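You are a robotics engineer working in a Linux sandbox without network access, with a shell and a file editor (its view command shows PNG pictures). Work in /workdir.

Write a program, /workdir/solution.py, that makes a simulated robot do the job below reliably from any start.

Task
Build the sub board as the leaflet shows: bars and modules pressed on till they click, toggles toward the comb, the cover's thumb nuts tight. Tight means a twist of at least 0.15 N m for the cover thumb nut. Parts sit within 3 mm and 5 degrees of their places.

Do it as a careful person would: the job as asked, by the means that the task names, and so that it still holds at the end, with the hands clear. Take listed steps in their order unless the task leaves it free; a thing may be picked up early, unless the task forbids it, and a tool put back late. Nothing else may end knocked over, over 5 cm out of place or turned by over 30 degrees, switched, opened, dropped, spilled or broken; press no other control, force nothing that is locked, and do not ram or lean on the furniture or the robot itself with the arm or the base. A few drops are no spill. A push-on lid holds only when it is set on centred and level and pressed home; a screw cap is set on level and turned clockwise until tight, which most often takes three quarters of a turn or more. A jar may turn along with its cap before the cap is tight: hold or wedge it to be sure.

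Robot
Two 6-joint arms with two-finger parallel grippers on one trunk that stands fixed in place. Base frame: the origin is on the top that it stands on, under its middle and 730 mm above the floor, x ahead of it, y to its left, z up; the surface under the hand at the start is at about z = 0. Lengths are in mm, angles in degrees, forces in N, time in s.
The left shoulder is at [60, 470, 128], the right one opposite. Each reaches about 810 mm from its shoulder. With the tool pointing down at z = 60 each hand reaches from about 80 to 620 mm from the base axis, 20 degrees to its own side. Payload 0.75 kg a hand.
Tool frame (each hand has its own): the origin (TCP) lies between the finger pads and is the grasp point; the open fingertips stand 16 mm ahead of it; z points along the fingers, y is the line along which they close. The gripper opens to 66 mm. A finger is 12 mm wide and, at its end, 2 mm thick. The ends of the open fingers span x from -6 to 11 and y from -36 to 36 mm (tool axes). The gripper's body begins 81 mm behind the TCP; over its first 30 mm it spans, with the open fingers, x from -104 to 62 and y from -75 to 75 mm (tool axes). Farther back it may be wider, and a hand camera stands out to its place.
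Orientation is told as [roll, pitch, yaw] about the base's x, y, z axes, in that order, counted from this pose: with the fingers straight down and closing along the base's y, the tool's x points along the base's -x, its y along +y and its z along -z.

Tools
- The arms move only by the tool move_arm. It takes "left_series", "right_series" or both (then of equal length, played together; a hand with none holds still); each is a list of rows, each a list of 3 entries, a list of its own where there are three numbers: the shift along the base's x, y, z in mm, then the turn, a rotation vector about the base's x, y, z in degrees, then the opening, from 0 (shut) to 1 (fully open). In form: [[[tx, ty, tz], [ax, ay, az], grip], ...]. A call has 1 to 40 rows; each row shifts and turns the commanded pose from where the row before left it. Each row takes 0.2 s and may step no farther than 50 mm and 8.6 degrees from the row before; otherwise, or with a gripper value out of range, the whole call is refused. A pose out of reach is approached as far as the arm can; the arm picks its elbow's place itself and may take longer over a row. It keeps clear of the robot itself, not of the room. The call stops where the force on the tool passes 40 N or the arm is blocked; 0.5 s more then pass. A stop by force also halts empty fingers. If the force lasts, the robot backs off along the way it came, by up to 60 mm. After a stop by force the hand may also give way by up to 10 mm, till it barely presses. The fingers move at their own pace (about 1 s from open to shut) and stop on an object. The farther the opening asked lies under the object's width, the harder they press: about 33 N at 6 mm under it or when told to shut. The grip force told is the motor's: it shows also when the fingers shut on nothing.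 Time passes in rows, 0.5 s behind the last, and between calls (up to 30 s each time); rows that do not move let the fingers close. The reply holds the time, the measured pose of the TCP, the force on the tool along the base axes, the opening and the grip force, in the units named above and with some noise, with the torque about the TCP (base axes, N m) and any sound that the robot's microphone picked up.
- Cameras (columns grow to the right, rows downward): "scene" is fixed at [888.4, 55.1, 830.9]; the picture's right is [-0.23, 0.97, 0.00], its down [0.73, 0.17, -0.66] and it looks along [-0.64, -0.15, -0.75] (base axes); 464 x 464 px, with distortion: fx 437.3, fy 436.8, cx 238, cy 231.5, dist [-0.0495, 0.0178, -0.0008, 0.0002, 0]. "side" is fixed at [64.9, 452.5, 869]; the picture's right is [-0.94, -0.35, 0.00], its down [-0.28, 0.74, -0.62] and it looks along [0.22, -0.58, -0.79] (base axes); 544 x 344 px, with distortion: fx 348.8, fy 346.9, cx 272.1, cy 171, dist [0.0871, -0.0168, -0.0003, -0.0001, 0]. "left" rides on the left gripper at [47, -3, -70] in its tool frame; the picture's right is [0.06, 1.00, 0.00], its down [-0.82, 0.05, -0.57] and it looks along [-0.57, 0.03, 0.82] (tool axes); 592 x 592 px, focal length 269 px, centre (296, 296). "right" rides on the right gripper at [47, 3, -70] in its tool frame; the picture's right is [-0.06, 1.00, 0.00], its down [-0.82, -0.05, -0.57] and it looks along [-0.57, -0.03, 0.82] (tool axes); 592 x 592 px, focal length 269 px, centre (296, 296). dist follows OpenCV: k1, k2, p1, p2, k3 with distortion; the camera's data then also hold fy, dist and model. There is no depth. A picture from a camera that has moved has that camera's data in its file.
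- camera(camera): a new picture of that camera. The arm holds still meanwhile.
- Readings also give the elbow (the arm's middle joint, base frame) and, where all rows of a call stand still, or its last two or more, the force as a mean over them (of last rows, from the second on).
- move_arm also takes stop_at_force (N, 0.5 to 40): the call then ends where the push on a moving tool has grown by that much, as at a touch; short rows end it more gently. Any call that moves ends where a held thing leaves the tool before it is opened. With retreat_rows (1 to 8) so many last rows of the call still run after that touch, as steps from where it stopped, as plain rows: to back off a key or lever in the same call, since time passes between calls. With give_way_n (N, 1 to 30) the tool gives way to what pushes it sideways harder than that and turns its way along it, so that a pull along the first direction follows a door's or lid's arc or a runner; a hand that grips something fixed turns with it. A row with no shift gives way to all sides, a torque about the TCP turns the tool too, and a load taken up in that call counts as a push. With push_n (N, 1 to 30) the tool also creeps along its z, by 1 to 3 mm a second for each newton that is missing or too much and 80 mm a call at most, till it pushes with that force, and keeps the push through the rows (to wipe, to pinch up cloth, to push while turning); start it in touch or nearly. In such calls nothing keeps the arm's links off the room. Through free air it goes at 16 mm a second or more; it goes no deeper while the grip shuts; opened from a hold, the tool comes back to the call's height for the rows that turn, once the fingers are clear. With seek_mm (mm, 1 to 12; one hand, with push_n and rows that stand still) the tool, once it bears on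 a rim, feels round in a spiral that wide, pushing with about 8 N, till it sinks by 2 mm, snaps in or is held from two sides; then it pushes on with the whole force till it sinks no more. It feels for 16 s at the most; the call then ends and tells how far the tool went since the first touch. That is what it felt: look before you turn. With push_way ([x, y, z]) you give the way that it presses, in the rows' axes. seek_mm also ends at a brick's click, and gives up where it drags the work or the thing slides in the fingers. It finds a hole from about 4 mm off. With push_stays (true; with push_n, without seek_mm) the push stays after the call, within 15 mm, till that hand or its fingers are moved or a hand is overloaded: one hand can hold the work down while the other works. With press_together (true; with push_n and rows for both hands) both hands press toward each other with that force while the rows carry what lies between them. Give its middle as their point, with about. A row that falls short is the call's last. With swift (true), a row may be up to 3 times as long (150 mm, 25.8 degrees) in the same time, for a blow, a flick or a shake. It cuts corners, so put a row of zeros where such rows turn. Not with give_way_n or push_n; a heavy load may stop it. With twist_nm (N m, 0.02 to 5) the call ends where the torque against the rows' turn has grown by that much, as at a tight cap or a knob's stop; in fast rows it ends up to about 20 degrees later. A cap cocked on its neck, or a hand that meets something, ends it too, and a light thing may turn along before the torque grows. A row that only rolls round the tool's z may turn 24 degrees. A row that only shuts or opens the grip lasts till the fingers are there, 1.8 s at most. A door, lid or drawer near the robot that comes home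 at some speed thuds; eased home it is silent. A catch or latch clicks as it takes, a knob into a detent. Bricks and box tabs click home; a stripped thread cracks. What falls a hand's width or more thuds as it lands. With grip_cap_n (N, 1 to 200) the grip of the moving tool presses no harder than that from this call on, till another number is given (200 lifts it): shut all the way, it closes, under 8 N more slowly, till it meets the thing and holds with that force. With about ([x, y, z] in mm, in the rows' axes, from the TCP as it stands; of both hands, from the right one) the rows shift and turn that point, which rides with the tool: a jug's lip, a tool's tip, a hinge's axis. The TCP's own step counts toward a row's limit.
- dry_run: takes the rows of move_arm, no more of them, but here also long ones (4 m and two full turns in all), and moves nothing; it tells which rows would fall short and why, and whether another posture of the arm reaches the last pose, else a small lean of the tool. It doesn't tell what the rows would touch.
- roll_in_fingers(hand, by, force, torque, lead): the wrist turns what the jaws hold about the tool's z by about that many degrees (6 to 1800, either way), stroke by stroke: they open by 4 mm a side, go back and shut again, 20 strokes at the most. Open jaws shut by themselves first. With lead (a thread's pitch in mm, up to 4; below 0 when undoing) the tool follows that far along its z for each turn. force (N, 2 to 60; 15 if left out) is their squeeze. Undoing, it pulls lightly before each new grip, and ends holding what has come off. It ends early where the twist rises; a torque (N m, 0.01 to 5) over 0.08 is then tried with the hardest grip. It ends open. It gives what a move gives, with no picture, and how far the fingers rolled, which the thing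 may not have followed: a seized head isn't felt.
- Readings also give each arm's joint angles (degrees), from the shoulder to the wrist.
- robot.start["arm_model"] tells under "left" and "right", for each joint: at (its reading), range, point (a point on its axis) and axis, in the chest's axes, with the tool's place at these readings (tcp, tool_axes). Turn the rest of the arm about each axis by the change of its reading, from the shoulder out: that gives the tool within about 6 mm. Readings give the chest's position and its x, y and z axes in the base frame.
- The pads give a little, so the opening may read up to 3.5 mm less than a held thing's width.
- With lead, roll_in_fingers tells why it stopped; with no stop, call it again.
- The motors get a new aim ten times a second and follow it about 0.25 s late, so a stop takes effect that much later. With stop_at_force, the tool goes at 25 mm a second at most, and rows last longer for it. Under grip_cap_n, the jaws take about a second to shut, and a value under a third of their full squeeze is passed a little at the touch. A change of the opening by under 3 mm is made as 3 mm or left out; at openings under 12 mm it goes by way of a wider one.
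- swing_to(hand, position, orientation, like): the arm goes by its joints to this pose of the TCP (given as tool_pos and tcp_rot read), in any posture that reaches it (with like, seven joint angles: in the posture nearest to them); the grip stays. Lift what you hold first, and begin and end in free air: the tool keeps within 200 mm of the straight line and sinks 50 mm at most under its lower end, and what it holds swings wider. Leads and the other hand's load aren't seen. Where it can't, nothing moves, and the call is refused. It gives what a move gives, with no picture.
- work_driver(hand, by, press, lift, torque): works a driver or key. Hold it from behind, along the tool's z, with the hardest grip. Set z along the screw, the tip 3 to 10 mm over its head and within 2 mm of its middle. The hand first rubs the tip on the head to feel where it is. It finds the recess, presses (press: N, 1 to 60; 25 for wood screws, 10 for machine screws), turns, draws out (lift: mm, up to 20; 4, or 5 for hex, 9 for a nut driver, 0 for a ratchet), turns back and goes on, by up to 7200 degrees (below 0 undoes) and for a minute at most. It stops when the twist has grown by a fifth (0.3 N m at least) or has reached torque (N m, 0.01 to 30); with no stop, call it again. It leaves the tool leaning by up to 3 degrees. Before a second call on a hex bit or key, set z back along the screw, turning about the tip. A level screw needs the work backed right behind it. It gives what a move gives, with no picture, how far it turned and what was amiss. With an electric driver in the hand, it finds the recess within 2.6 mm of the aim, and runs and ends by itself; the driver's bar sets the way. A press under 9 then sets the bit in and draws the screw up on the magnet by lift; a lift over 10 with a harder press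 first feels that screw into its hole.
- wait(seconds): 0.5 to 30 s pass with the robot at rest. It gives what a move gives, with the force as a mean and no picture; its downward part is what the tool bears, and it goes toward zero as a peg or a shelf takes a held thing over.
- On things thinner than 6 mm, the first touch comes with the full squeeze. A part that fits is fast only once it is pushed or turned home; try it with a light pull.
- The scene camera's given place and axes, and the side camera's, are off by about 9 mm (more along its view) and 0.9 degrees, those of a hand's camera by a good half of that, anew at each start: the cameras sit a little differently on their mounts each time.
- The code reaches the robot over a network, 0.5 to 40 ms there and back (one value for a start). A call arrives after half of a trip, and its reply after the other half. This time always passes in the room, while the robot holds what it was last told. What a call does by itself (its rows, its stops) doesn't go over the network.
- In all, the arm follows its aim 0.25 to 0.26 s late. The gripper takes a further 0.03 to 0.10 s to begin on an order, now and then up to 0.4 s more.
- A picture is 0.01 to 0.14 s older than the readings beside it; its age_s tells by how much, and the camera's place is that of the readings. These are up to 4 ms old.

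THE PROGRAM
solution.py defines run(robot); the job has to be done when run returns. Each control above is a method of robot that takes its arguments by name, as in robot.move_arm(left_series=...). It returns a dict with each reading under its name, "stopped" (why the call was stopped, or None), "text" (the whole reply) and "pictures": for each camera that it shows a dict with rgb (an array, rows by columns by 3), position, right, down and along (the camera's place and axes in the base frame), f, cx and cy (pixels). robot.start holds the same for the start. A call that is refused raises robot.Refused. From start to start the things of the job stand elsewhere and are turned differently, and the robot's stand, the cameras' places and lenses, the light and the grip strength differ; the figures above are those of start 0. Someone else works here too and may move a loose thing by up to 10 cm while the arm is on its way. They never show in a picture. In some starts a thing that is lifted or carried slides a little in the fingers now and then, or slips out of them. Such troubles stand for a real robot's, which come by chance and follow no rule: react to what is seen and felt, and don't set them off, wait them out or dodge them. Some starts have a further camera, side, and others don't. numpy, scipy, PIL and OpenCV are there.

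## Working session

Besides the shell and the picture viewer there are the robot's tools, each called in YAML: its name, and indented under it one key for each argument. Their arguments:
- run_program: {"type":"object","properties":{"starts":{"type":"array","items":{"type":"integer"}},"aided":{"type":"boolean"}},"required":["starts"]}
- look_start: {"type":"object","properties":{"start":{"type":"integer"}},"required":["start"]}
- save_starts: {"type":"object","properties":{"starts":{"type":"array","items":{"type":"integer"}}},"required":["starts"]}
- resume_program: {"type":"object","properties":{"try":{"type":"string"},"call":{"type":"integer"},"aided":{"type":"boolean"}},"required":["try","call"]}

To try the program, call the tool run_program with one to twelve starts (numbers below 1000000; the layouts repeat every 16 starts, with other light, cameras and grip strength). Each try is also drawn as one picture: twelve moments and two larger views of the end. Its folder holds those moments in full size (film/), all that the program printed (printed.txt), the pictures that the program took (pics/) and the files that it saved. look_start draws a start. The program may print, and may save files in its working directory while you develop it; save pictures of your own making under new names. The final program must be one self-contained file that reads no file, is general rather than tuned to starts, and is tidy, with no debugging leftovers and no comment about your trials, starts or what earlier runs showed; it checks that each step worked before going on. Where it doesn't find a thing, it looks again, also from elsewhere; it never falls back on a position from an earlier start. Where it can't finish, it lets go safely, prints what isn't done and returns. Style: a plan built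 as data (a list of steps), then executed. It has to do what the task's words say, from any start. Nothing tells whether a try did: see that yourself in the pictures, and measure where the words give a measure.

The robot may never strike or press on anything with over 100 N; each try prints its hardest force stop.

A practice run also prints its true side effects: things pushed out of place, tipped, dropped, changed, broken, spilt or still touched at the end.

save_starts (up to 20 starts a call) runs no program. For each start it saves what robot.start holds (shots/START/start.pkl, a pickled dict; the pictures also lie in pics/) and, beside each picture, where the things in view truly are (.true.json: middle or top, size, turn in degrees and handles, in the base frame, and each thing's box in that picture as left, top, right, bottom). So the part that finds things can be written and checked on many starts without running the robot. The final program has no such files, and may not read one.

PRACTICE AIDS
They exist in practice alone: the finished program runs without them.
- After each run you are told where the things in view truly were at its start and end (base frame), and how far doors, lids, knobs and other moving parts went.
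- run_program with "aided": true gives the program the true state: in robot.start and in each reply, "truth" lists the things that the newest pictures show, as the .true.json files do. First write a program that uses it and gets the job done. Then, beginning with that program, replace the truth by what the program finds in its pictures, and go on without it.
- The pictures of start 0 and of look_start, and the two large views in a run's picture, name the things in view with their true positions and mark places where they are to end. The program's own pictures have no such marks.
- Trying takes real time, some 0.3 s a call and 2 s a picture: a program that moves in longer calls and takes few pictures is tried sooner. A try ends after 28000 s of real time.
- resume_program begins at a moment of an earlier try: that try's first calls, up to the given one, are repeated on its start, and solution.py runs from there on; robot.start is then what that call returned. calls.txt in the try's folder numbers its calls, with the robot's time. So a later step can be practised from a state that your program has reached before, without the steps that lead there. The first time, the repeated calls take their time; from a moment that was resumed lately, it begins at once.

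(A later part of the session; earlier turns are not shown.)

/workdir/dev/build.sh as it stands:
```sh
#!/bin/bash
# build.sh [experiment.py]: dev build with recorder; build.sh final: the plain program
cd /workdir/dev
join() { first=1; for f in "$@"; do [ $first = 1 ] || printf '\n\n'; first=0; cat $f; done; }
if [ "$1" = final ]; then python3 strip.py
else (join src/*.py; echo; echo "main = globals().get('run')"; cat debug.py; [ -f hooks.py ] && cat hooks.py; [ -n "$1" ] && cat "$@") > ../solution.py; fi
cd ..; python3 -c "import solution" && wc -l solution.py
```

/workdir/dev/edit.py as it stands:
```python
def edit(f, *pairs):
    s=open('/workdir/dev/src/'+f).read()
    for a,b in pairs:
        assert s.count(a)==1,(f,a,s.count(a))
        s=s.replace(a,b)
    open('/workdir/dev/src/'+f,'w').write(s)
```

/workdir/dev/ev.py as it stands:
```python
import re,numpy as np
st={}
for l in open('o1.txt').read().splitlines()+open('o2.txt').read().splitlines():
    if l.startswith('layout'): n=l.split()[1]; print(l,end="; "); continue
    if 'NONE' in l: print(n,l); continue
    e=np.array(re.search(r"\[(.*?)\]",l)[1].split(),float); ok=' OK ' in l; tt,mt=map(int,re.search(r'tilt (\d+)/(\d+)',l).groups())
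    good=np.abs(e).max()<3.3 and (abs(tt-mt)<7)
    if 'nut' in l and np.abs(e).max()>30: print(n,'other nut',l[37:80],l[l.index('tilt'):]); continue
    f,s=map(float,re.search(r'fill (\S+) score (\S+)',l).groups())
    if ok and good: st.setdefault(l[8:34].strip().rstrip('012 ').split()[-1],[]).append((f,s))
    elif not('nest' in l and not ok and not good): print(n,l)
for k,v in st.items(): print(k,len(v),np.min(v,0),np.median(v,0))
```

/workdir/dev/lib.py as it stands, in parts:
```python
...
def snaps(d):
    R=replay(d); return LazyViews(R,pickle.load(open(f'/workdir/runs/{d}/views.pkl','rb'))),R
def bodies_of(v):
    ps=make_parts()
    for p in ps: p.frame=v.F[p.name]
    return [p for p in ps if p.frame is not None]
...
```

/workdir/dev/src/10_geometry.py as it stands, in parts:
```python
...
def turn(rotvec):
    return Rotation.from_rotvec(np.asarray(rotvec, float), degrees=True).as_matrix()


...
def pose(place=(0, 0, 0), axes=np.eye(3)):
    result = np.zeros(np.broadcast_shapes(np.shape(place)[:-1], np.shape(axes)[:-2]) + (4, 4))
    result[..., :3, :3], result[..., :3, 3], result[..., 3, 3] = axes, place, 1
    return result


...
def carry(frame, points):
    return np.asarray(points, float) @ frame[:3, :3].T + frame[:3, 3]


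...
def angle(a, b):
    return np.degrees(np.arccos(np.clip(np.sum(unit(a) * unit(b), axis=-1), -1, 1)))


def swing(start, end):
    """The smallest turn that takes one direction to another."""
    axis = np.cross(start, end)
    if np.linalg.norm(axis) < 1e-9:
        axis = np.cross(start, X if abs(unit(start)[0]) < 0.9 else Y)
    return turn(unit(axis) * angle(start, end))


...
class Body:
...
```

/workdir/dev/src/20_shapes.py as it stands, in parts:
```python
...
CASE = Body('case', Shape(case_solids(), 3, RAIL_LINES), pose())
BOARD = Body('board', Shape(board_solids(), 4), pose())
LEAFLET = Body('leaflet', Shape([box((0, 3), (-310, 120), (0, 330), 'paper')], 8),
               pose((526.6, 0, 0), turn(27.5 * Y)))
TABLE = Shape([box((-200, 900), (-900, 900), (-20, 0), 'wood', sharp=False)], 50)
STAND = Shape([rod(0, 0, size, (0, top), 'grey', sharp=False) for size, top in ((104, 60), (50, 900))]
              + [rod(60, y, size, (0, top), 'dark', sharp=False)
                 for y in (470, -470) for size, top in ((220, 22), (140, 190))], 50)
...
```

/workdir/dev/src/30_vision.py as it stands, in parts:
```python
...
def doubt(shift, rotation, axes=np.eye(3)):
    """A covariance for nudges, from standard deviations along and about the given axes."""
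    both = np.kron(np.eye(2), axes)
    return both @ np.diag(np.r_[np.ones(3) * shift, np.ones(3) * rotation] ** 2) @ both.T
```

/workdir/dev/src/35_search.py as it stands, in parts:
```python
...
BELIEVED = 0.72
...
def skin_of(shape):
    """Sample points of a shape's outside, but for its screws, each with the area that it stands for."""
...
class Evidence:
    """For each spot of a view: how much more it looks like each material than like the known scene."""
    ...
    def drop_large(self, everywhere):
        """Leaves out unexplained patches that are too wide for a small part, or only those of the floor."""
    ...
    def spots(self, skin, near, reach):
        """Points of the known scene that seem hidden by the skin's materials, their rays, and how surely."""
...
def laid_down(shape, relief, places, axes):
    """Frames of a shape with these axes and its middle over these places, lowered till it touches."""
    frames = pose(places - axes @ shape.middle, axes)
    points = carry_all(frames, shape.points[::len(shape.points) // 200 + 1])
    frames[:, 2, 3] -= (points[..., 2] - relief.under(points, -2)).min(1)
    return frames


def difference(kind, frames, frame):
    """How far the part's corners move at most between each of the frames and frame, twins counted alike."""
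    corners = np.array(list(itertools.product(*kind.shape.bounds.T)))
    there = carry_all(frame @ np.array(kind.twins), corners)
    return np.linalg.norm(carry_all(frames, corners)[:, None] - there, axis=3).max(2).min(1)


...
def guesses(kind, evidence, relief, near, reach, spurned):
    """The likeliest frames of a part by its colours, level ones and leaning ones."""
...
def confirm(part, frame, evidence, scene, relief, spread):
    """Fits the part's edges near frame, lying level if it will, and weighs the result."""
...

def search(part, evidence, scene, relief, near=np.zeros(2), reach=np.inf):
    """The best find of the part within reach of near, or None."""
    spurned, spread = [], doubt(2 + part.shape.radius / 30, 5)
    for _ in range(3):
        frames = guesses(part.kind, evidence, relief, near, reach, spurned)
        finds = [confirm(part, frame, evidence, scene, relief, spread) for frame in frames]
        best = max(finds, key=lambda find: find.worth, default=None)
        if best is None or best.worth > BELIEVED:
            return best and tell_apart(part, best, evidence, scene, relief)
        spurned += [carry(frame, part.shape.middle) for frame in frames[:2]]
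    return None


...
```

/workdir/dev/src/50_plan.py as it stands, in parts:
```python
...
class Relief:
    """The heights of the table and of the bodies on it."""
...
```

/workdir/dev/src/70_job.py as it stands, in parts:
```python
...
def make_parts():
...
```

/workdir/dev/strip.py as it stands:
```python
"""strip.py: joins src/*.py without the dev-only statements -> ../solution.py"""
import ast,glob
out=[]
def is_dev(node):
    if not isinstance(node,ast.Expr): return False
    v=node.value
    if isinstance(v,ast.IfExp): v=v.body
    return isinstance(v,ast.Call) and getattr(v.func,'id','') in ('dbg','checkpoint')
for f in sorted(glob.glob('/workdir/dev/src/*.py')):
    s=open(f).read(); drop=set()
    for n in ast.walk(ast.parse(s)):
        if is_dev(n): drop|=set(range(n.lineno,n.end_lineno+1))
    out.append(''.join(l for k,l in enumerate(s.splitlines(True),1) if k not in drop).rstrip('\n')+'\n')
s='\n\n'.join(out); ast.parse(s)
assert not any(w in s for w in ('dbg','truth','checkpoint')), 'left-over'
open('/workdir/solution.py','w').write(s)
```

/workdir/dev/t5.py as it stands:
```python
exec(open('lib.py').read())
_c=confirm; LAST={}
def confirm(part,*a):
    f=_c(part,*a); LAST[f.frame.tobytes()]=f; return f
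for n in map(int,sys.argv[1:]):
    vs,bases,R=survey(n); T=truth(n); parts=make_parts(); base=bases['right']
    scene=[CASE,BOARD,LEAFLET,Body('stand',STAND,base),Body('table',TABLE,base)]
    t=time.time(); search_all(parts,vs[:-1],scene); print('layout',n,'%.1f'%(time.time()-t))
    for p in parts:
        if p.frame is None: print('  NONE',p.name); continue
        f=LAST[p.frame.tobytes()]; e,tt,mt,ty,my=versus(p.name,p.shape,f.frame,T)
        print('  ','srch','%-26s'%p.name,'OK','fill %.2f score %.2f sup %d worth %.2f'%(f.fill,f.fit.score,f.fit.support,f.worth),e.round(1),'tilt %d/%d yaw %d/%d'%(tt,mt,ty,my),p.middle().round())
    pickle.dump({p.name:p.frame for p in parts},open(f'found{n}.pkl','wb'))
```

```bash
cd /workdir/dev; cat > z20.py <<'E'
from lib import *
for d,ids in (('025_start2015',(984,986)),('026_start3007',(908,910))):
    V,R=snaps(d); P=np.array([202.8,-530.3,12.4])
    vs=[V[i] for i in ids]; ps=bodies_of(vs[0]); nutp=[p for p in make_parts() if p.name=='cover thumb nut 0'][0]
    print(vs[0].more and [type(m) for m in vs[0].more])
    table=Body('table',TABLE,pose()); stand=Body('stand',STAND,pose())
    scene=[CASE,BOARD,LEAFLET,stand]+ps+[table]
    ev=[Evidence(v,scene) for v in vs]
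    for e in ev: e.drop_large(True)
    relief=Relief([b for b in scene if b.name!=LEAFLET.name])
    skin=skin_of(nutp.shape)
    for e in ev:
        s=e.spots(skin,np.zeros(2),np.inf); near=np.linalg.norm(s[:,:2]-P[:2],axis=1)<30
        print('spots',len(s),near.sum(),s[near,6].sum()/s[:,6].sum())
    spurned=[]; spread=doubt(2+nutp.shape.radius/30,5)
    for k in range(3):
        frames=guesses(nutp.kind,ev,relief,np.zeros(2),np.inf,spurned)
        for f in frames:
            fd=confirm(nutp,f,ev,scene,relief,spread)
            print(k,carry(f,nutp.shape.middle),round(float(angle(f[:3,2],Z))),'->',carry(fd.frame,nutp.shape.middle),round(float(angle(fd.frame[:3,2],Z))),'score %.2f sup %.0f fill %.2f worth %.2f'%(fd.fit.score,fd.fit.support,fd.fill,fd.worth))
        spurned+=[carry(f,nutp.shape.middle) for f in frames[:2]]
E
python3 z20.py
```

```text
[<class 'numpy.ndarray'>, <class 'bool'>]
spots 497 187 0.336375883911787
spots 315 116 0.48885539272094963
0 [ 202.63 -532.24    8.09] 180 -> [ 202.94 -531.1     8.1 ] 180 score 0.27 sup 82 fill 0.48 worth 0.51
0 [ 202.31 -528.62    8.  ] 180 -> [ 203.01 -531.2     8.09] 180 score 0.27 sup 82 fill 0.43 worth 0.49
0 [ 203.16 -528.2     7.96] 0 -> [ 203.06 -529.29    7.9 ] 0 score 0.33 sup 56 fill 0.46 worth 0.55
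0 [ 204.9  -534.55    7.96] 0 -> [ 203.   -533.88    7.99] 0 score 0.34 sup 59 fill 0.40 worth 0.54
0 [ 203.07 -531.21    8.32] 179 -> [ 202.97 -531.19    8.09] 180 score 0.27 sup 80 fill 0.50 worth 0.52
0 [ 203.81 -529.05   11.32] 163 -> [ 203.14 -531.61   10.63] 163 score 0.32 sup 87 fill 0.37 worth 0.50
0 [ 205.12 -529.5    12.45] 90 -> [ 202.97 -529.73   12.44] 90 score 0.58 sup 68 fill 0.46 worth 0.81
0 [ 204.49 -530.17   11.23] 41 -> [ 204.24 -531.33   11.08] 41 score 0.40 sup 58 fill 0.34 worth 0.57
1 [ 390.98 -598.48    7.96] 0 -> [ 389.8  -601.92    8.47] 1 score 0.15 sup 29 fill 0.51 worth 0.41
1 [ 389.93 -597.23   11.23] 41 -> [ 390.61 -599.51   12.77] 40 score 0.14 sup 31 fill 0.47 worth 0.37
1 [ 381.78 -596.99    8.  ] 180 -> [ 379.2  -603.44    9.47] 179 score 0.19 sup 29 fill 0.42 worth 0.40
1 [ 381.4  -594.61   11.23] 41 -> [ 381.35 -598.43   13.21] 40 score 0.15 sup 25 fill 0.62 worth 0.46
1 [ 135.54 -599.71   11.23] 41 -> [ 134.64 -599.8    11.85] 41 score 0.18 sup 19 fill 0.53 worth 0.45
1 [ 129.79 -603.77    7.96] 0 -> [ 128.91 -602.27    7.75] 1 score 0.21 sup 16 fill 0.51 worth 0.47
1 [ 388.8  -598.16   10.73] 166 -> [ 388.72 -601.2    12.39] 164 score 0.13 sup 40 fill 0.39 worth 0.33
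1 [ 391.03 -598.78   13.18] 150 -> [ 390.2  -600.     13.19] 151 score 0.15 sup 40 fill 0.43 worth 0.36
1 [ 135.28 -599.25   10.53] 24 -> [ 134.76 -600.07   11.48] 24 score 0.18 sup 19 fill 0.52 worth 0.44
1 [ 387.21 -595.57   12.45] 90 -> [ 387.83 -597.96   14.32] 90 score 0.11 sup 45 fill 0.47 worth 0.35
2 [ 134.18 -599.49   11.23] 41 -> [ 133.52 -599.7    11.79] 41 score 0.20 sup 18 fill 0.51 worth 0.45
2 [ 135.71 -597.04    7.96] 0 -> [ 135.68 -600.01   10.  ] 2 score 0.16 sup 18 fill 0.50 worth 0.41
2 [ 132.   -597.37   11.21] 41 -> [ 131.19 -598.49   12.52] 40 score 0.21 sup 17 fill 0.50 worth 0.46
2 [ 131.23 -600.23    7.96] 0 -> [ 130.31 -600.91    9.22] 1 score 0.20 sup 17 fill 0.50 worth 0.45
2 [ 560.24 -602.14   11.23] 41 -> [ 560.13 -602.49   11.17] 42 score 0.17 sup 18 fill 0.38 worth 0.36
2 [ 561.93 -604.03   11.23] 41 -> [ 561.8  -602.81   10.44] 41 score 0.19 sup 16 fill 0.35 worth 0.36
2 [ 134.83 -598.48   10.21] 20 -> [ 133.58 -599.53   11.86] 20 score 0.19 sup 18 fill 0.48 worth 0.44
2 [ 138.06 -599.38   12.85] 152 -> [ 137.56 -600.13   13.64] 152 score 0.11 sup 30 fill 0.48 worth 0.35
2 [ 559.96 -604.47   10.67] 27 -> [ 560.02 -603.41   10.26] 27 score 0.14 sup 17 fill 0.40 worth 0.33
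2 [ 133.44 -599.64   12.54] 91 -> [ 132.26 -597.12   11.48] 89 score 0.15 sup 23 fill 0.42 worth 0.36
2 [ 135.21 -601.62    8.  ] 180 -> [ 135.22 -603.47    9.27] 179 score 0.11 sup 28 fill 0.36 worth 0.29
[<class 'numpy.ndarray'>, <class 'bool'>]
spots 444 183 0.3478040500706867
spots 405 115 0.2532240187875839
0 [ 203.12 -531.25    8.  ] 180 -> [ 203.19 -530.96    9.32] 175 score 0.32 sup 85 fill 0.43 worth 0.49
0 [ 204.65 -535.49    8.06] 180 -> [ 202.75 -530.72    9.28] 176 score 0.30 sup 78 fill 0.17 worth 0.38
0 [ 205.76 -534.73    7.96] 0 -> [ 202.93 -530.45    6.96] 3 score 0.36 sup 60 fill 0.22 worth 0.47
0 [ 201.75 -528.04    7.96] 0 -> [ 203.13 -530.07    7.84] 0 score 0.34 sup 58 fill 0.35 worth 0.51
0 [ 203.59 -530.58    8.7 ] 177 -> [ 203.12 -530.78    9.75] 173 score 0.32 sup 85 fill 0.40 worth 0.48
0 [ 203.29 -529.66   10.65] 167 -> [ 202.98 -530.91    8.24] 180 score 0.26 sup 82 fill 0.40 worth 0.46
0 [ 204.72 -528.91   12.45] 90 -> [ 204.05 -529.19   12.46] 90 score 0.29 sup 69 fill 0.47 worth 0.52
0 [ 207.02 -531.68   11.23] 41 -> [ 203.68 -532.46    9.88] 43 score 0.41 sup 59 fill 0.16 worth 0.45
1 [ 133.48 -598.17   11.23] 41 -> [ 134.01 -600.23   11.24] 41 score 0.14 sup 23 fill 0.71 worth 0.49
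1 [ 132.76 -598.41   11.21] 40 -> [ 132.77 -600.01   11.26] 41 score 0.15 sup 23 fill 0.69 worth 0.50
1 [ 129.14 -599.6    11.23] 41 -> [ 127.89 -599.91   11.27] 41 score 0.14 sup 20 fill 0.67 worth 0.48
1 [ 136.15 -598.47   11.23] 41 -> [ 133.66 -599.88   11.34] 41 score 0.13 sup 22 fill 0.68 worth 0.47
1 [ 365.43 -597.     11.23] 41 -> [ 365.62 -600.96   13.26] 40 score 0.15 sup 16 fill 0.59 worth 0.44
1 [ 373.27 -599.84    8.  ] 180 -> [ 371.81 -604.      8.82] 179 score 0.10 sup 25 fill 0.46 worth 0.33
1 [ 130.75 -596.05   12.65] 154 -> [ 129.88 -598.42   14.78] 154 score 0.10 sup 32 fill 0.54 worth 0.36
1 [ 137.82 -595.78   12.85] 152 -> [ 135.88 -596.84   14.93] 151 score 0.10 sup 33 fill 0.55 worth 0.38
1 [ 367.84 -594.5    10.96] 32 -> [ 369.98 -598.39   14.44] 32 score 0.14 sup 18 fill 0.57 worth 0.38
1 [ 132.02 -600.44    7.96] 0 -> [ 132.37 -601.73    7.98] 0 score 0.16 sup 21 fill 0.70 worth 0.51
1 [ 134.98 -598.46   12.45] 90 -> [ 135.33 -598.62   12.18] 90 score 0.12 sup 30 fill 0.64 worth 0.44
1 [ 136.12 -594.93    8.  ] 180 -> [ 135.57 -594.36    7.99] 179 score 0.06 sup 30 fill 0.36 worth 0.24
2 [ 371.96 -598.79    8.  ] 180 -> [ 370.99 -603.52    9.45] 179 score 0.10 sup 25 fill 0.45 worth 0.32
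2 [ 368.32 -592.33    7.96] 0 -> [ 367.91 -595.01    8.92] 2 score 0.10 sup 20 fill 0.47 worth 0.33
2 [ 368.19 -595.25   11.23] 41 -> [ 368.28 -600.01   13.59] 39 score 0.15 sup 16 fill 0.53 worth 0.40
2 [ 370.87 -597.64   11.23] 41 -> [ 371.07 -601.01   13.  ] 40 score 0.16 sup 17 fill 0.57 worth 0.44
2 [ 115.42 -617.36   11.23] 41 -> [ 114.92 -617.59   11.82] 41 score 0.03 sup 19 fill 0.70 worth 0.38
2 [ 114.07 -615.69    8.08] 180 -> [ 114.94 -615.21    7.1 ] 179 score 0.03 sup 19 fill 0.57 worth 0.32
2 [ 370.62 -597.31   10.71] 166 -> [ 370.61 -601.9    12.84] 166 score 0.11 sup 27 fill 0.41 worth 0.31
2 [ 372.16 -597.99   12.45] 155 -> [ 371.97 -600.84   13.59] 154 score 0.13 sup 27 fill 0.41 worth 0.34
2 [ 112.74 -614.43   10.29] 21 -> [ 113.53 -614.15    9.4 ] 21 score 0.02 sup 18 fill 0.72 worth 0.38
2 [ 366.58 -595.23   12.45] 90 -> [ 366.46 -599.38   14.27] 89 score 0.12 sup 26 fill 0.56 worth 0.41
```

```bash
cd /workdir/dev; cat all5.sh; cat t12.py; python3 - <<'E'
from edit import edit
edit('35_search.py',('''def search(part, evidence, scene, relief, near=np.zeros(2), reach=np.inf):''','''def other_ways(part, find, relief):
    """Frames of the part at the place of a find, in each of its rests and turned all ways."""
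    axes = np.array([turn(a * Z) @ swing(down, -Z) for down, _ in part.kind.rests for a in range(0, 360, 30)])
    frames = laid_down(part.shape, relief, carry(find.frame, part.shape.middle), axes)
    return [frame for i, frame in enumerate(frames) if i == 0 or difference(part.kind, frames[:i], frame).min() > 2]


def search(part, evidence, scene, relief, near=np.zeros(2), reach=np.inf):'''),
('''        best = max(finds, key=lambda find: find.worth, default=None)
''','''        best = max(finds, key=lambda find: find.worth, default=None)
        if best and part.shape.radius < 25 and best.worth < BELIEVED and best.fit.score > 0.27 and best.fill > 0.2:
            finds += [confirm(part, frame, evidence, scene, relief, spread) for frame in other_ways(part, best, relief)]
            best = max(finds, key=lambda find: find.worth)
'''))
E
cat > z21.py <<'E'
from lib import *
for d,ids in (('025_start2015',(984,986)),('026_start3007',(908,910)),('026_start3007',(908,)),('026_start3007',(910,)),('025_start2015',(984,)),('025_start2015',(986,))):
    V,R=snaps(d); P=np.array([202.8,-530.3,12.4])
    vs=[V[i] for i in ids]; ps=bodies_of(vs[0]); nutp=[p for p in make_parts() if p.name=='cover thumb nut 0'][0]
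    table=Body('table',TABLE,pose()); stand=Body('stand',STAND,pose())
    scene=[CASE,BOARD,LEAFLET,stand]+ps+[table]
    ev=[Evidence(v,scene) for v in vs]
    for e in ev: e.drop_large(True)
    relief=Relief([b for b in scene if b.name!=LEAFLET.name])
    t=time.time(); fd=search(nutp,ev,scene,relief)
    print(d,ids,time.time()-t, fd and (carry(fd.frame,nutp.shape.middle),round(float(angle(fd.frame[:3,2],Z))),'score %.2f sup %.0f fill %.2f worth %.2f'%(fd.fit.score,fd.fit.support,fd.fill,fd.worth)))
E
python3 z21.py
```

```text
(python3 t5.py 0 1 2 3 4 5 6 7 > o1.txt &  python3 t5.py 8 9 10 11 12 13 14 15 > o2.txt; wait); python3 ev.py
exec(open('lib.py').read())
class Fake: pass
for n in map(int,sys.argv[1:]):
    vs,bases,R=survey(n); F=pickle.load(open(f'found{n}.pkl','rb')); parts=make_parts()
    rb=Fake(); rb.start=R[0][2]; b=Bench.__new__(Bench); b.arms={s:Arm(rb,s,bases[s]) for s in ('left','right')}; b.parts=parts; b.leaflet=LEAFLET; b.stand=Body('stand',STAND,bases['right'])
    for p in parts: p.frame=F[p.name]
    print('layout',n)
    for st in make_plan()[:-2]:
        if os.environ.get("ONLY","") not in st.name: continue
        if all(p.frame is None for p in parts if st.name in p.name and not p.seat): continue
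        out=[]; t=time.time()
        for _ in range(7):
            try: leg=choose(b,st,[]); p=leg.part
            except Mishap: p=[p for p in parts if p.last_seen is not None][0]; out.append('NO ROUTE at %s'%p.last_seen.round()); p.last_seen=None; break
            tg=leg.target; a=p.frame@leg.grasp; c=tg@leg.grasp
            fr=foot_room(leg.arm,a[None],leg.width+10)[0]; out.append(('ROOM %d '%fr if fr<12 else '')+'%s%s p%d %d>%d %s'%('' if st.name in p.name else 'MOVE '+p.name+' ',leg.arm.side[0],leg.row,angle(a[:3,2],-Z),angle(c[:3,2],-Z),'G' if leg.final else carry(tg,p.shape.middle).round().astype(int)[:2]))
            p.frame=tg
            if leg.final: break
        p.frame=st.goal; p.seat=True
        if len(out)>2 or os.environ.get("ALL") or 'NO' in out[0] or 'ROOM' in ' '.join(out): print('  %-12s'%(p.name[:12]),' | '.join(out))
025_start2015 (984, 986) 0.6726531982421875 (array([ 202.97, -529.73,   12.44]), 90, 'score 0.58 sup 68 fill 0.46 worth 0.81')
026_start3007 (908, 910) 1.8364589214324951 (array([ 202.97, -530.39,   12.1 ]), 87, 'score 0.69 sup 68 fill 0.42 worth 0.86')
026_start3007 (908,) 1.1509616374969482 (array([ 202.93, -530.02,   12.47]), 90, 'score 0.66 sup 38 fill 0.51 worth 0.92')
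026_start3007 (910,) 1.328674554824829 (array([ 203.05, -530.54,   11.88]), 87, 'score 0.74 sup 34 fill 0.36 worth 0.88')
025_start2015 (984,) 0.42241764068603516 (array([ 202.95, -529.7 ,   12.44]), 90, 'score 0.70 sup 37 fill 0.46 worth 0.93')
025_start2015 (986,) 0.4203922748565674 (array([ 203.89, -532.89,   12.48]), 90, 'score 0.51 sup 26 fill 0.49 worth 0.75')
```

```bash
cd /workdir/dev; python3 ev.py > /tmp/ev_before.txt 2>&1; mkdir -p found_26; cp found[0-9]*.pkl found_26/; time bash all5.sh > /tmp/ev_after.txt 2>&1; diff /tmp/ev_before.txt /tmp/ev_after.txt; tail -30 /tmp/ev_after.txt
```

```text
1,2c1,2
< layout 0 35.6; 0 other nut  fill 0.50 score 0.65 sup 46 worth 0.90 [-3 tilt 180/0 yaw 144/-145 [ 190. -379.   23.]
< layout 1 41.3; 1   NONE earth bar
---
> layout 0 32.1; 0 other nut  fill 0.50 score 0.65 sup 46 worth 0.90 [-3 tilt 180/0 yaw 144/-145 [ 190. -379.   23.]
> layout 1 36.7; 1   NONE earth bar
4c4
< layout 2 45.5; 2   NONE earth bar
---
> layout 2 38.9; 2   NONE earth bar
6,10c6,10
< layout 3 37.2; 3 other nut  fill 0.58 score 0.59 sup 41 worth 0.83 [ 1 tilt 0/1 yaw 16/89 [ 289. -452.   21.]
< layout 4 38.2; 4 other nut  fill 0.52 score 0.65 sup 41 worth 0.84 [ 1 tilt 0/2 yaw 89/24 [ 286. -428.   21.]
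< layout 5 37.4; 5 other nut  fill 0.64 score 0.74 sup 21 worth 1.06 [   tilt 0/0 yaw 176/-131 [ 267. -426.   23.]
< layout 6 43.0; 6 other nut  fill 0.57 score 0.64 sup 38 worth 0.92 [   tilt 0/0 yaw 4/30 [ 288. -447.   23.]
< layout 7 32.4; 7   NONE cable entry 0
---
> layout 3 30.3; 3 other nut  fill 0.58 score 0.59 sup 41 worth 0.83 [ 1 tilt 0/1 yaw 16/89 [ 289. -452.   21.]
> layout 4 34.8; 4 other nut  fill 0.52 score 0.65 sup 41 worth 0.84 [ 1 tilt 0/2 yaw 89/24 [ 286. -428.   21.]
> layout 5 35.7; 5 other nut  fill 0.56 score 0.74 sup 21 worth 1.02 [   tilt 0/0 yaw 176/56 [ 267. -426.   23.]
> layout 6 35.4; 6 other nut  fill 0.57 score 0.64 sup 38 worth 0.92 [   tilt 0/0 yaw 4/30 [ 288. -447.   23.]
> layout 7 41.2; 7   NONE cable entry 0
12,14c12,14
< layout 8 35.7; 8 other nut  fill 0.57 score 0.77 sup 22 worth 1.05 [ 1 tilt 0/0 yaw -148/32 [ 259. -440.   23.]
< layout 9 37.9; 9 other nut  fill 0.49 score 0.83 sup 36 worth 1.08 [   tilt 7/0 yaw 127/-61 [ 225. -502.   23.]
< layout 10 40.3; 10    srch cable entry 0              OK fill 0.96 score 0.66 sup 35 worth 1.14 [-0.3  0.7  5. ] tilt 0/18 yaw 62/62 [ 127. -213.   17.]
---
> layout 8 33.6; 8 other nut  fill 0.65 score 0.77 sup 22 worth 1.10 [ 1 tilt 0/0 yaw -148/-108 [ 259. -440.   23.]
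> layout 9 34.5; 9 other nut  fill 0.49 score 0.83 sup 36 worth 1.08 [   tilt 7/0 yaw 127/-61 [ 225. -502.   23.]
> layout 10 36.9; 10    srch cable entry 0              OK fill 0.96 score 0.66 sup 35 worth 1.14 [-0.3  0.7  5. ] tilt 0/18 yaw 62/62 [ 127. -213.   17.]
16c16
< layout 11 39.9; 11   NONE cable entry 0
---
> layout 11 40.8; 11   NONE cable entry 0
19,23c19,22
< layout 12 36.1; 12 other nut  fill 0.54 score 0.51 sup 45 worth 0.79 [ 2 tilt 0/0 yaw -73/29 [ 171. -412.    8.]
< layout 13 31.6; 13 other nut  fill 0.52 score 0.62 sup 49 worth 0.88 [-1 tilt 0/0 yaw 175/73 [ 136. -405.    9.]
< layout 14 34.4; 14 other nut  fill 0.55 score 0.74 sup 35 worth 1.02 [   tilt 0/0 yaw 12/158 [ 234. -480.   23.]
< layout 15 44.5; 15   NONE cover thumb nut 0
< 15 other nut  fill 0.30 score 0.83 sup 23 worth 0.98 [ 7 tilt 87/0 yaw -6/155 [ 274. -393.   23.]
---
> layout 12 31.1; 12 other nut  fill 0.54 score 0.51 sup 45 worth 0.79 [ 2 tilt 0/0 yaw -73/29 [ 171. -412.    8.]
> layout 13 28.7; 13 other nut  fill 0.52 score 0.62 sup 49 worth 0.88 [-1 tilt 0/0 yaw 175/73 [ 136. -405.    9.]
> layout 14 31.5; 14 other nut  fill 0.55 score 0.74 sup 35 worth 1.02 [   tilt 0/0 yaw 12/158 [ 234. -480.   23.]
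> layout 15 35.8; 15 other nut  fill 0.41 score 0.83 sup 23 worth 1.03 [ 7 tilt 87/0 yaw -6/175 [ 274. -393.   23.]
25c24
< breaker 96 [0.23 0.62] [0.52 0.8 ]
---
> breaker 96 [0.23 0.63] [0.52 0.8 ]
28c27
< bar 30 [0.23 0.61] [0.665 0.715]
---
> bar 30 [0.23 0.61] [0.69  0.715]
30,31c29,30
< entry 44 [0.69 0.44] [0.805 0.655]
< nut 15 [0.42 0.53] [0.53 0.65]
---
> entry 44 [0.69 0.44] [0.8   0.655]
> nut 16 [0.3  0.53] [0.525 0.655]
layout 0 32.1; 0 other nut  fill 0.50 score 0.65 sup 46 worth 0.90 [-3 tilt 180/0 yaw 144/-145 [ 190. -379.   23.]
layout 1 36.7; 1   NONE earth bar
1 other nut  fill 0.54 score 0.71 sup 21 worth 0.98 [   tilt 0/0 yaw 48/-90 [ 257. -435.   23.]
layout 2 38.9; 2   NONE earth bar
2 other nut  fill 0.62 score 0.56 sup 29 worth 0.87 [ 1 tilt 0/179 yaw 1/-113 [ 274. -475.   23.]
layout 3 30.3; 3 other nut  fill 0.58 score 0.59 sup 41 worth 0.83 [ 1 tilt 0/1 yaw 16/89 [ 289. -452.   21.]
layout 4 34.8; 4 other nut  fill 0.52 score 0.65 sup 41 worth 0.84 [ 1 tilt 0/2 yaw 89/24 [ 286. -428.   21.]
layout 5 35.7; 5 other nut  fill 0.56 score 0.74 sup 21 worth 1.02 [   tilt 0/0 yaw 176/56 [ 267. -426.   23.]
layout 6 35.4; 6 other nut  fill 0.57 score 0.64 sup 38 worth 0.92 [   tilt 0/0 yaw 4/30 [ 288. -447.   23.]
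layout 7 41.2; 7   NONE cable entry 0
7 other nut  fill 0.65 score 0.69 sup 30 worth 0.97 [   tilt 7/1 yaw 92/-14 [ 277. -434.   22.]
layout 8 33.6; 8 other nut  fill 0.65 score 0.77 sup 22 worth 1.10 [ 1 tilt 0/0 yaw -148/-108 [ 259. -440.   23.]
layout 9 34.5; 9 other nut  fill 0.49 score 0.83 sup 36 worth 1.08 [   tilt 7/0 yaw 127/-61 [ 225. -502.   23.]
layout 10 36.9; 10    srch cable entry 0              OK fill 0.96 score 0.66 sup 35 worth 1.14 [-0.3  0.7  5. ] tilt 0/18 yaw 62/62 [ 127. -213.   17.]
10 other nut  fill 0.66 score 0.52 sup 48 worth 0.81 [   tilt 0/39 yaw 10/-59 [ 172. -391.   12.]
layout 11 40.8; 11   NONE cable entry 0
11    srch cable entry 1              OK fill 0.85 score 0.67 sup 89 worth 0.96 [ 0.6 -0.8 -5.1] tilt 90/88 yaw -104/74 [ 162. -345.    1.]
11 other nut  fill 0.37 score 0.65 sup 34 worth 0.79 [ - tilt 0/1 yaw -28/145 [ 229. -401.   21.]
layout 12 31.1; 12 other nut  fill 0.54 score 0.51 sup 45 worth 0.79 [ 2 tilt 0/0 yaw -73/29 [ 171. -412.    8.]
layout 13 28.7; 13 other nut  fill 0.52 score 0.62 sup 49 worth 0.88 [-1 tilt 0/0 yaw 175/73 [ 136. -405.    9.]
layout 14 31.5; 14 other nut  fill 0.55 score 0.74 sup 35 worth 1.02 [   tilt 0/0 yaw 12/158 [ 234. -480.   23.]
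layout 15 35.8; 15 other nut  fill 0.41 score 0.83 sup 23 worth 1.03 [ 7 tilt 87/0 yaw -6/175 [ 274. -393.   23.]
switch 16 [0.44 0.69] [0.52  0.775]
breaker 96 [0.23 0.63] [0.52 0.8 ]
module 16 [0.6  0.74] [0.69 0.79]
cover 16 [0.81 0.6 ] [0.85 0.72]
bar 30 [0.23 0.61] [0.69  0.715]
busbar 16 [0.63 0.7 ] [0.71 0.78]
entry 44 [0.69 0.44] [0.8   0.655]
nut 16 [0.3  0.53] [0.525 0.655]
real	4m46.398s
user	9m25.080s
sys	0m1.934s
```

```bash
cd /workdir/dev; cp -r src src_old27; ./build.sh final; python3 lint.py; grep -n "^# [A-Z]" ../solution.py | head -40; awk 'NR>=1045 && NR<=1440' ../solution.py
```

```text
2355 solution.py
long []
12:# Poses: 4 x 4 matrices, in mm and degrees
88:# Shapes made of boxes and upright rods
263:# The kit. Its frame has the table at z = 0, x away from the robot and y to the left.
327:# The parts. Each has its origin under its middle and stands as it does in the finished board.
418:# The gripper, in its tool frame. A finger's y counts from its inner face.
452:# Pictures, and fitting shapes to their edges
734:# Searching pictures for a part: by its colours first, then by its edges
1041:# An arm: its kinematics, what its camera has taught about them, and its moves
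1407:# Room to move: a map of heights, ways through the air, and routes of grasps
1691:# The bench: both arms, and what is known of the things between them
1916:# Taking a part up and setting it down
2048:# Seating a part. Heights are in mm over its seat.
2130:# Running a thumb nut down its stud
2185:# The job, as the leaflet shows it
FINGERS_DOWN = np.diag([-1.0, 1.0, -1.0])
STILL = np.array([0.05, 0.2, 0.12, 0.08, 0.08, 0.08])
YIELD = np.array([0.2, 0.2, 0.2, 0.35, 0.35, 0.35])
SETTLED = np.array([1, 1, 0.6, 0.6, 0.6, 0.6])


def hinge(axis, degrees):
    cos, sin = np.cos(degrees * RAD), np.sin(degrees * RAD)
    i, j = (axis + 1) % 3, (axis + 2) % 3
    axes = np.zeros(np.shape(degrees) + (3, 3))
    axes[..., axis, axis], axes[..., i, i], axes[..., j, j], axes[..., j, i], axes[..., i, j] = 1, cos, cos, sin, -sin
    return axes


def linkage(shoulder, joints):
    """The tool's frame, the elbow, the wrist, and the axes of the six joints."""
    q = np.moveaxis(joints, -1, 0)
    turret = hinge(2, q[0])
    elbow = shoulder + UPPER_ARM * (turret @ hinge(1, q[1] + CRANK))[..., 2]
    fore = turret @ hinge(1, q[1] + q[2]) @ hinge(2, q[3])
    wrist = elbow + FOREARM * fore[..., 2]
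    hand = fore @ hinge(1, q[4]) @ hinge(2, q[5])
    axes = [turret[..., 2], turret[..., 1], turret[..., 1], fore[..., 2], fore[..., 1], hand[..., 2]]
    return pose(wrist + WRIST_TO_TOOL * hand[..., 2], hand), elbow, wrist, axes


def solve_joints(shoulder, frames):
    """The joints, elbow up, that put the tool at these frames or as near as the arm stretches."""
    axes = frames[..., :3, :3]
    wrist = frames[..., :3, 3] - WRIST_TO_TOOL * axes[..., 2] - shoulder
    out = np.hypot(wrist[..., 0], wrist[..., 1])
    cos = (out ** 2 + wrist[..., 2] ** 2 - UPPER_ARM ** 2 - FOREARM ** 2) / (2 * UPPER_ARM * FOREARM)
    bend = np.arccos(np.clip(cos, -1, 1))
    lean = np.arctan2(out, wrist[..., 2]) - np.arctan2(FOREARM * np.sin(bend), UPPER_ARM + FOREARM * np.cos(bend))
    turret = np.arctan2(wrist[..., 1], wrist[..., 0])
    rest = np.swapaxes(hinge(2, turret / RAD) @ hinge(1, (lean + bend) / RAD), -1, -2) @ axes
    return np.stack([turret, lean - CRANK * RAD, bend + CRANK * RAD, np.arctan2(rest[..., 1, 2], rest[..., 0, 2]),
                     np.arccos(np.clip(rest[..., 2, 2], -1, 1)), np.arctan2(rest[..., 2, 1], -rest[..., 2, 0])],
                    axis=-1) / RAD


def joint_room(joints):
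    """Degrees between the joints and their nearest limit; a stretched elbow counts as one."""
    room = np.minimum(joints - JOINT_LOW, JOINT_HIGH - joints).min(-1)
    return np.minimum(room, joints[..., 2] - 33)


def gravity_load(shoulder, joints):
    """The torque of the arm's own weight on each joint, in N m."""
    tool, elbow, wrist, axes = linkage(shoulder, joints)
    weights = [(1, 7.8, shoulder + 0.75 * (elbow - shoulder)), (2, 7.3, elbow + 0.62 * (wrist - elbow)),
               (5, 9.5, carry(tool, (-7, 0, -102)))]
    return np.array([sum(weight * np.cross(Z, place - pivot) @ axis for last, weight, place in weights if j <= last)
                     for j, (pivot, axis) in enumerate(zip([shoulder, shoulder, elbow] + [wrist] * 3, axes))]) / 1000


class Calibration:
    """A Kalman filter for where the tool truly is in the kit's frame, given the joint readings."""
    OFFSET, SAG, BASE, TOOL, LOCAL = (slice(6 * i, 6 * i + 6) for i in range(5))
    LOCAL_DOUBT = np.array([0.8, 0.8, 1.0, 0.25, 0.25, 0.2])
    USUAL_LOAD = np.array([0, 6, 4, 0, 0, 0])

    def __init__(self, shoulder, base):
        self.shoulder, self.base = shoulder, base
        self.state = np.zeros(30)
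        self.spread = np.diag(np.r_[1, 0.7, 0.7, 3.2, 2.5, 1.5, 0, 0.1, 0.3, 1, 1, 0, 7, 7, 5, 0.3, 0.3, 0.6,
                                    1, 1, 2, 0.3, 0.3, 0.5, self.LOCAL_DOUBT] ** 2)

    def base_frame(self, state=None):
        return nudged(self.base, (self.state if state is None else state)[self.BASE])

    def tool(self, joints, state=None):
        state = self.state if state is None else state
        load = gravity_load(self.shoulder, joints) - self.USUAL_LOAD
        read = linkage(self.shoulder, joints + state[self.OFFSET] + state[self.SAG] * load)[0]
        return nudged(self.base_frame(state) @ read @ nudged(pose(), state[self.TOOL]), state[self.LOCAL])

    def rough_joints(self, frames):
        read = inverse(self.base_frame()) @ frames @ inverse(nudged(pose(), self.state[self.TOOL]))
        return solve_joints(self.shoulder, read) - self.state[self.OFFSET]

    def rough_linkage(self, joints):
        tool, elbow, wrist, _ = linkage(self.shoulder, joints + self.state[self.OFFSET])
        base = self.base_frame()
        return base @ tool @ nudged(pose(), self.state[self.TOOL]), carry(base, elbow), carry(base, wrist)

    def joints(self, frame):
        joints = wanted = self.rough_joints(frame)
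        for _ in range(3):
            joints = joints + wrapped(wanted - self.rough_joints(self.tool(joints)))
        return joints

    def travelled(self, degrees):
        keep = np.ones(30)
        keep[self.LOCAL] = np.exp(-np.linalg.norm(degrees) / 60)
        self.state *= keep
        self.spread *= np.outer(keep, keep)
        self.spread[self.LOCAL, self.LOCAL] += np.diag((1 - keep[self.LOCAL] ** 2) * self.LOCAL_DOUBT ** 2)

    def loosen(self, shift):
        """Allows for a board that has slid on the table."""
        self.spread[self.BASE, self.BASE] += doubt((shift, shift, 0), (0, 0, shift / 8))

    def predict(self, joints, mount):
        """The camera's frame, how it follows the state, and its doubt."""
        camera = self.tool(joints) @ mount
        rates = np.array([offset(self.tool(joints, self.state + 0.01 * e) @ mount, camera) for e in np.eye(30)]).T
        rates *= 100
        return camera, rates, rates @ self.spread @ rates.T + doubt(0.25, 0.08)

    def correct(self, rates, before, step, after):
        gain = self.spread @ rates.T @ np.linalg.inv(before)
        self.state += gain @ step
        self.spread += gain @ (after - before) @ gain.T


class Lag:
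    """Learns by how much each joint trails its command: a bias, sag under load, and friction."""

    def __init__(self):
        self.state = np.array([[0, 0, 0.06], [0.2, -0.17, 0.7], [0, -0.1, 0.4], [0, -0.3, 0.17], [0, -0.3, 0.23],
                               [0, 0, 0.12]])
        self.spread = np.array([np.diag([0.5, 0.3 if j > 2 else 0.05, 0.1 + 0.3 * self.state[j, 2]]) ** 2
                                for j in range(6)])

    def expect(self, load, way):
        return (self.state * np.c_[np.ones(6), load, way]).sum(1)

    def learn(self, load, way, lag, moved, noise):
        terms = np.c_[np.ones(6), load, way]
        for j in np.flatnonzero(moved):
            gain = self.spread[j] @ terms[j] / (terms[j] @ self.spread[j] @ terms[j] + noise ** 2)
            self.state[j] += gain * (lag[j] - self.state[j] @ terms[j])
            self.spread[j] -= np.outer(gain, terms[j] @ self.spread[j])

    def forget(self, degrees):
        self.spread[:, 0, 0] += degrees ** 2


def eased(frames, step):
    """The frames of rows that follow a path with a gentle start and end, at most step mm apart."""
    shifts = np.linalg.norm(np.diff(frames[:, :3, 3], axis=0), axis=1)
    turns = np.linalg.norm(rotvec(frames[1:, :3, :3] @ np.swapaxes(frames[:-1, :3, :3], 1, 2)), axis=1)
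    way = np.r_[0, np.cumsum(np.maximum(shifts / step, turns / min(7.5, step / 3)) + 1e-9)]
    count = 1
    while True:
        pace = np.minimum(0.4 * np.minimum(np.arange(1, count + 1), np.arange(count, 0, -1)), 1)
        if pace.sum() >= way[-1]:
            break
        count += 1
    places = np.interp(np.cumsum(pace) / pace.sum() * way[-1], way, np.arange(len(way)))
    index = np.minimum(places.astype(int), len(frames) - 2)
    return [nudged(frames[i], (p - i) * offset(frames[i + 1], frames[i])) for i, p in zip(index, places)]


class Arm:
    def __init__(self, robot, side, base):
        self.robot, self.side = robot, side
        self.shoulder = np.array([60, 470 if side == 'left' else -470, 127.9])
        self.calibration, self.lag = Calibration(self.shoulder, base), Lag()
        self.mount = nominal_mount(side)
        self.grip, self.way, self.parked = 1.0, np.zeros(6), False
        self.held, self.in_hand, self.anchor, self.clicked = None, None, None, False
        self.twists = [0.06] * 3
        self.read(robot.start)
        self.assume_command()

    def read(self, reply):
        side = self.side
        axes = Rotation.from_euler('xyz', reply[side + '_tcp_rot'], degrees=True).as_matrix() @ FINGERS_DOWN
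        self.reply, self.reading = reply, pose(reply[side + '_tool_pos'], axes)
        self.joints = solve_joints(self.shoulder, self.reading)
        self.opening, self.force = reply[side + '_opening'], np.array(reply[side + '_ft_force'])
        self.twist = -axes[:, 2] @ reply[side + '_wrist_torque']

    def assume_command(self):
        """Guesses the command from the readings, where it is not known."""
        lag = self.lag.expect(gravity_load(self.shoulder, self.joints), self.way)
        self.command, self.guessing = linkage(self.shoulder, self.joints + lag)[0], True

    def restate_command(self):
        """Tells the robot the command outright, so that it is known again. For use in free air."""
        self.assume_command()
        angles = Rotation.from_matrix(self.command[:3, :3] @ FINGERS_DOWN).as_euler('xyz', degrees=True)
        try:
            self.call('swing_to', hand=self.side, position=self.command[:3, 3].tolist(), orientation=angles.tolist(),
                      like=list(self.reply[self.side + '_joint angles']))
            self.guessing = bool(self.reply['stopped'])
        except self.robot.Refused:
            self.lag.forget(0.5)

    def tool(self):
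        return self.calibration.tool(self.joints)

    def call(self, control, **arguments):
        before = self.joints
        self.read(getattr(self.robot, control)(**arguments))
        self.calibration.travelled(self.joints - before)
        self.parked = False
        self.clicked |= 'snap' in self.reply['text'] or 'click' in self.reply['text']
        return self.reply

    def play(self, frames):
        """Commands these frames, one a row. Tells whether the arm got through them."""
        for first in range(0, len(frames), 40):
            rows = []
            for frame in frames[first:first + 40]:
                step = offset(frame, self.command)
                rows.append([step[:3].tolist(), step[3:].tolist(), self.grip])
                self.command = frame
            reply = self.call('move_arm', **{self.side + '_series': rows})
            if reply['stopped']:
                self.command = self.reading
                self.lag.forget(0.3)
                return False
            if 'out of reach' in reply['text']:
                self.assume_command()
                return False
        return True

    def follow(self, legs, step=40, touch=False):
        """Moves along legs, each an array of joint angles, and allows for the joints' lag."""
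        frames, before, command = [], self.joints, self.command
        for leg in legs:
            last = leg[-1] - leg[-min(len(leg), 5)]
            moving = (np.abs(last) > 0.3) | (np.abs(leg[-1] - leg[0]) > STILL)
            self.way = np.where(moving, np.sign(last), self.way)
            lead = self.lag.expect(gravity_load(self.shoulder, leg[-1]), self.way)
            old_lead = wrapped(solve_joints(self.shoulder, command) - leg[0])
            share = np.minimum(np.linspace(0, 3, len(leg)), 1)[:, None]
            path = linkage(self.shoulder, leg + old_lead + share * (lead - old_lead))[0]
            frames += eased(path, step)
            command = path[-1]
        through = self.play(frames)
        if through and not touch:
            self.lag.forget(min(0.2, 0.02 + np.abs(self.joints - before).max() / 100))
            self.learn(moving, 0.15 if step < 20 else 0.4)
        return through

    def commanded(self):
        return self.joints + wrapped(solve_joints(self.shoulder, self.command) - self.joints)

    def learn(self, moved, noise):
        self.lag.learn(gravity_load(self.shoulder, self.joints), self.way, self.commanded() - self.joints, moved, noise)

    def straight(self, start, goal):
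        """The joint angles of a straight way from the joint angles start to the tool frame goal."""
        end = self.calibration.joints(goal)
        path = solve_joints(self.shoulder, line(*linkage(self.shoulder, np.array([start, end]))[0], 16))
        return np.unwrap(np.vstack([start, path[1:]]), period=360, axis=0)

    def reaches(self, frames):
        return joint_room(self.calibration.rough_joints(frames)) > -3

    def move(self, goal, step=12, touch=False):
        return self.reaches(goal) and self.follow([self.straight(self.joints, goal)], step, touch)

    def miss(self, goal, point=(0, 0, TIP)):
        """The step that would bring this point of the tool to where it lies at goal."""
        return offset(goal @ pose(point), self.tool() @ pose(point))

    def settle(self, goal, tolerance, tries, point=(0, 0, TIP)):
        for _ in range(tries):
            if np.abs(self.miss(goal, point) * SETTLED).max() < tolerance:
                return
            if not self.move(goal, 10):
                return

    def rates(self, point):
        """How this point of the tool shifts and turns with a degree of each joint."""
        here = self.tool() @ pose(point)
        nearby = [self.calibration.tool(self.joints + 0.1 * e) @ pose(point) for e in np.eye(6)]
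        return np.array([offset(there, here) for there in nearby]).T * 10

    def bear(self, goal, point, newtons, steer=0.8):
        """Bears down by so much more, and steers the point of the tool sideways toward where it lies at goal."""
        rates, miss = self.rates(point), self.miss(goal, point)
        miss[2] = 0
        change = steer * np.linalg.solve(rates, miss) - YIELD * rates[2] / RAD / 1000 * newtons
        return self.turn_joints(np.array([change / 2, change]))

    def turn_joints(self, changes):
        """Adds these changes, one a row, to the joint angles now commanded."""
        return self.play(linkage(self.shoulder, self.commanded() + changes)[0])

    def wiggle(self, reach, twist):
        """Takes the fingertips round a spiral with the joints that move most freely, while the others bear down."""
        row = np.arange(1, 37)
        size, phase = np.minimum(0.25 + 0.75 * row / 30, (36 - row) / 4), row * np.pi / 4
        changes = np.zeros((36, 6))
        changes[:, 0] = reach * np.sin(phase) / np.linalg.norm((self.reading[:3, 3] - self.shoulder)[:2]) / RAD
        changes[:, 4] = 0.8 * reach * np.cos(phase) / (WRIST_TO_TOOL + TIP) / RAD
        changes[:, 5] = twist * np.sin(0.62 * phase)
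        return self.turn_joints(size[:, None] * changes)

    def roll(self, degrees):
        """Turns the last joint alone."""
        return self.turn_joints(np.linspace(0, degrees, int(abs(degrees) / 8.1) + 2)[1:, None] * np.eye(6)[5])

    def set_opening(self, width):
        self.grip = float(np.clip(width / FULL_OPENING, 0, 1))
        parked = self.parked
        self.play([self.command])
        self.parked = parked

    def picture(self):
        """A new view, placed by the kinematics alone."""
        return self.view_of(self.robot.camera(camera=self.side)['pictures'][self.side])

    def view_of(self, picture):
        fingers = np.split(carry(inverse(self.mount), both_fingers(FINGER_HULL, self.opening)), 2)
        return View(picture, self.tool() @ self.mount, [ConvexHull(finger).equations for finger in fingers])

    def locate(self, view, marks, scene):
        """Corrects the view's place, and the calibration, by the marks. Gives the fit."""
        camera, rates, spread = self.calibration.predict(self.joints, self.mount)
        rough = np.trace(spread[:3, :3]) > 25
        view.frame = camera
        fit = fit_camera(view, marks, scene, spread, 8000 if rough else 600, 5 if rough else 2)
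        if fit.score > (0.5 if rough else 0.4) and fit.support > (150 if rough else 25):
            self.calibration.correct(rates, spread, offset(view.frame, camera), fit.spread)
            view.located = True
        else:
            view.frame = camera
        return fit

    def find_mount(self, views):
        """Finds how the camera sits on the gripper, from the fingers in views of known opening."""
        def measure(frame, wide):
            groups = []
            for view, opening in views:
                view.frame = frame
                groups.append(finger_edges(view, opening))
            return measure_edges(groups, wide, -1)

        start = nominal_mount(self.side)
        self.mount, fit = fit_frame(start, doubt((3, 3, 7), 0.45, start[:3, :3]), measure, 8000, 5)
        return fit.score


def nominal_mount(side):
    sign = 1 if side == 'right' else -1
    along = unit((-0.572, -0.035 * sign, 0.82))
    down = unit(np.cross(along, (-0.06 * sign, 1, 0)))
    return pose((47.4, 3 * sign, -70), np.c_[np.cross(down, along), down, along])


def finger_edges(view, opening):
    points, ahead, weight = [], [], []
    for first, second, start, end, count, worth in FINGER_LINES:
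        a, b = FINGER_CORNERS[first], FINGER_CORNERS[second]
        points.append(a + np.linspace(start, end, count)[:, None] * (b - a))
        ahead.append(points[-1] + unit(b - a))
        weight += [worth] * count
    points, ahead = both_fingers(np.vstack(points), opening), both_fingers(np.vstack(ahead), opening)
    seen = view.inside(view.project(points)[0], 4)
    edges = Edges(points[seen], (ahead - points)[seen], np.zeros(seen.sum(), int), np.zeros((seen.sum(), 3)),
                  np.tile(weight, 2)[seen])
    return view, edges.points, edges.tangents, edges, view.eye


# ----------------------------------------------------------------------------------------------
# Room to move: a map of heights, ways through the air, and routes of grasps
# ----------------------------------------------------------------------------------------------
@functools.lru_cache(maxsize=96)
def outline_heights(shape, frame_bytes):
    """The corner and the heights, mm by mm, of a shape seen from above."""
    body = Body('', shape, np.frombuffer(frame_bytes).reshape(4, 4))
    corners = body.corners()
    low, high = np.floor(corners.min(0)[:2]).astype(int), np.ceil(corners.max(0)[:2]).astype(int)
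    xs, ys = np.arange(low[0], high[0] + 1.0), np.arange(low[1], high[1] + 1.0)
    eye = np.r_[(low + high) / 2 + 0.01, 1e5]
    heights = np.empty((len(xs), len(ys)), np.float32)
    for first in range(0, len(xs), 50):
        x, y = np.meshgrid(xs[first:first + 50], ys, indexing='ij')
        rays = (np.c_[x.ravel(), y.ravel(), np.zeros(x.size)] - eye) / eye[2]
        heights[first:first + 50] = np.maximum(eye[2] - cast([body], eye, rays).depth, -500).reshape(x.shape)
    return low, heights


class Relief:
    """The heights of the table and of the bodies on it."""

    def __init__(self, bodies, low=(-120, -800), high=(840, 720)):
        self.low = np.array(low, int)
        self.heights = np.zeros(np.array(high, int) - self.low, np.float32)
        for body in bodies:
            corner, patch = outline_heights(body.shape, body.frame.tobytes())
            first = np.maximum(corner - self.low, 0)
            last = np.minimum(corner - self.low + patch.shape, self.heights.shape)
            if np.all(last > first):
                here = self.heights[first[0]:last[0], first[1]:last[1]]
                skip = first - (corner - self.low)
                np.maximum(here, patch[skip[0]:skip[0] + len(here), skip[1]:skip[1] + here.shape[1]], out=here)
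        self.maps = {}
```

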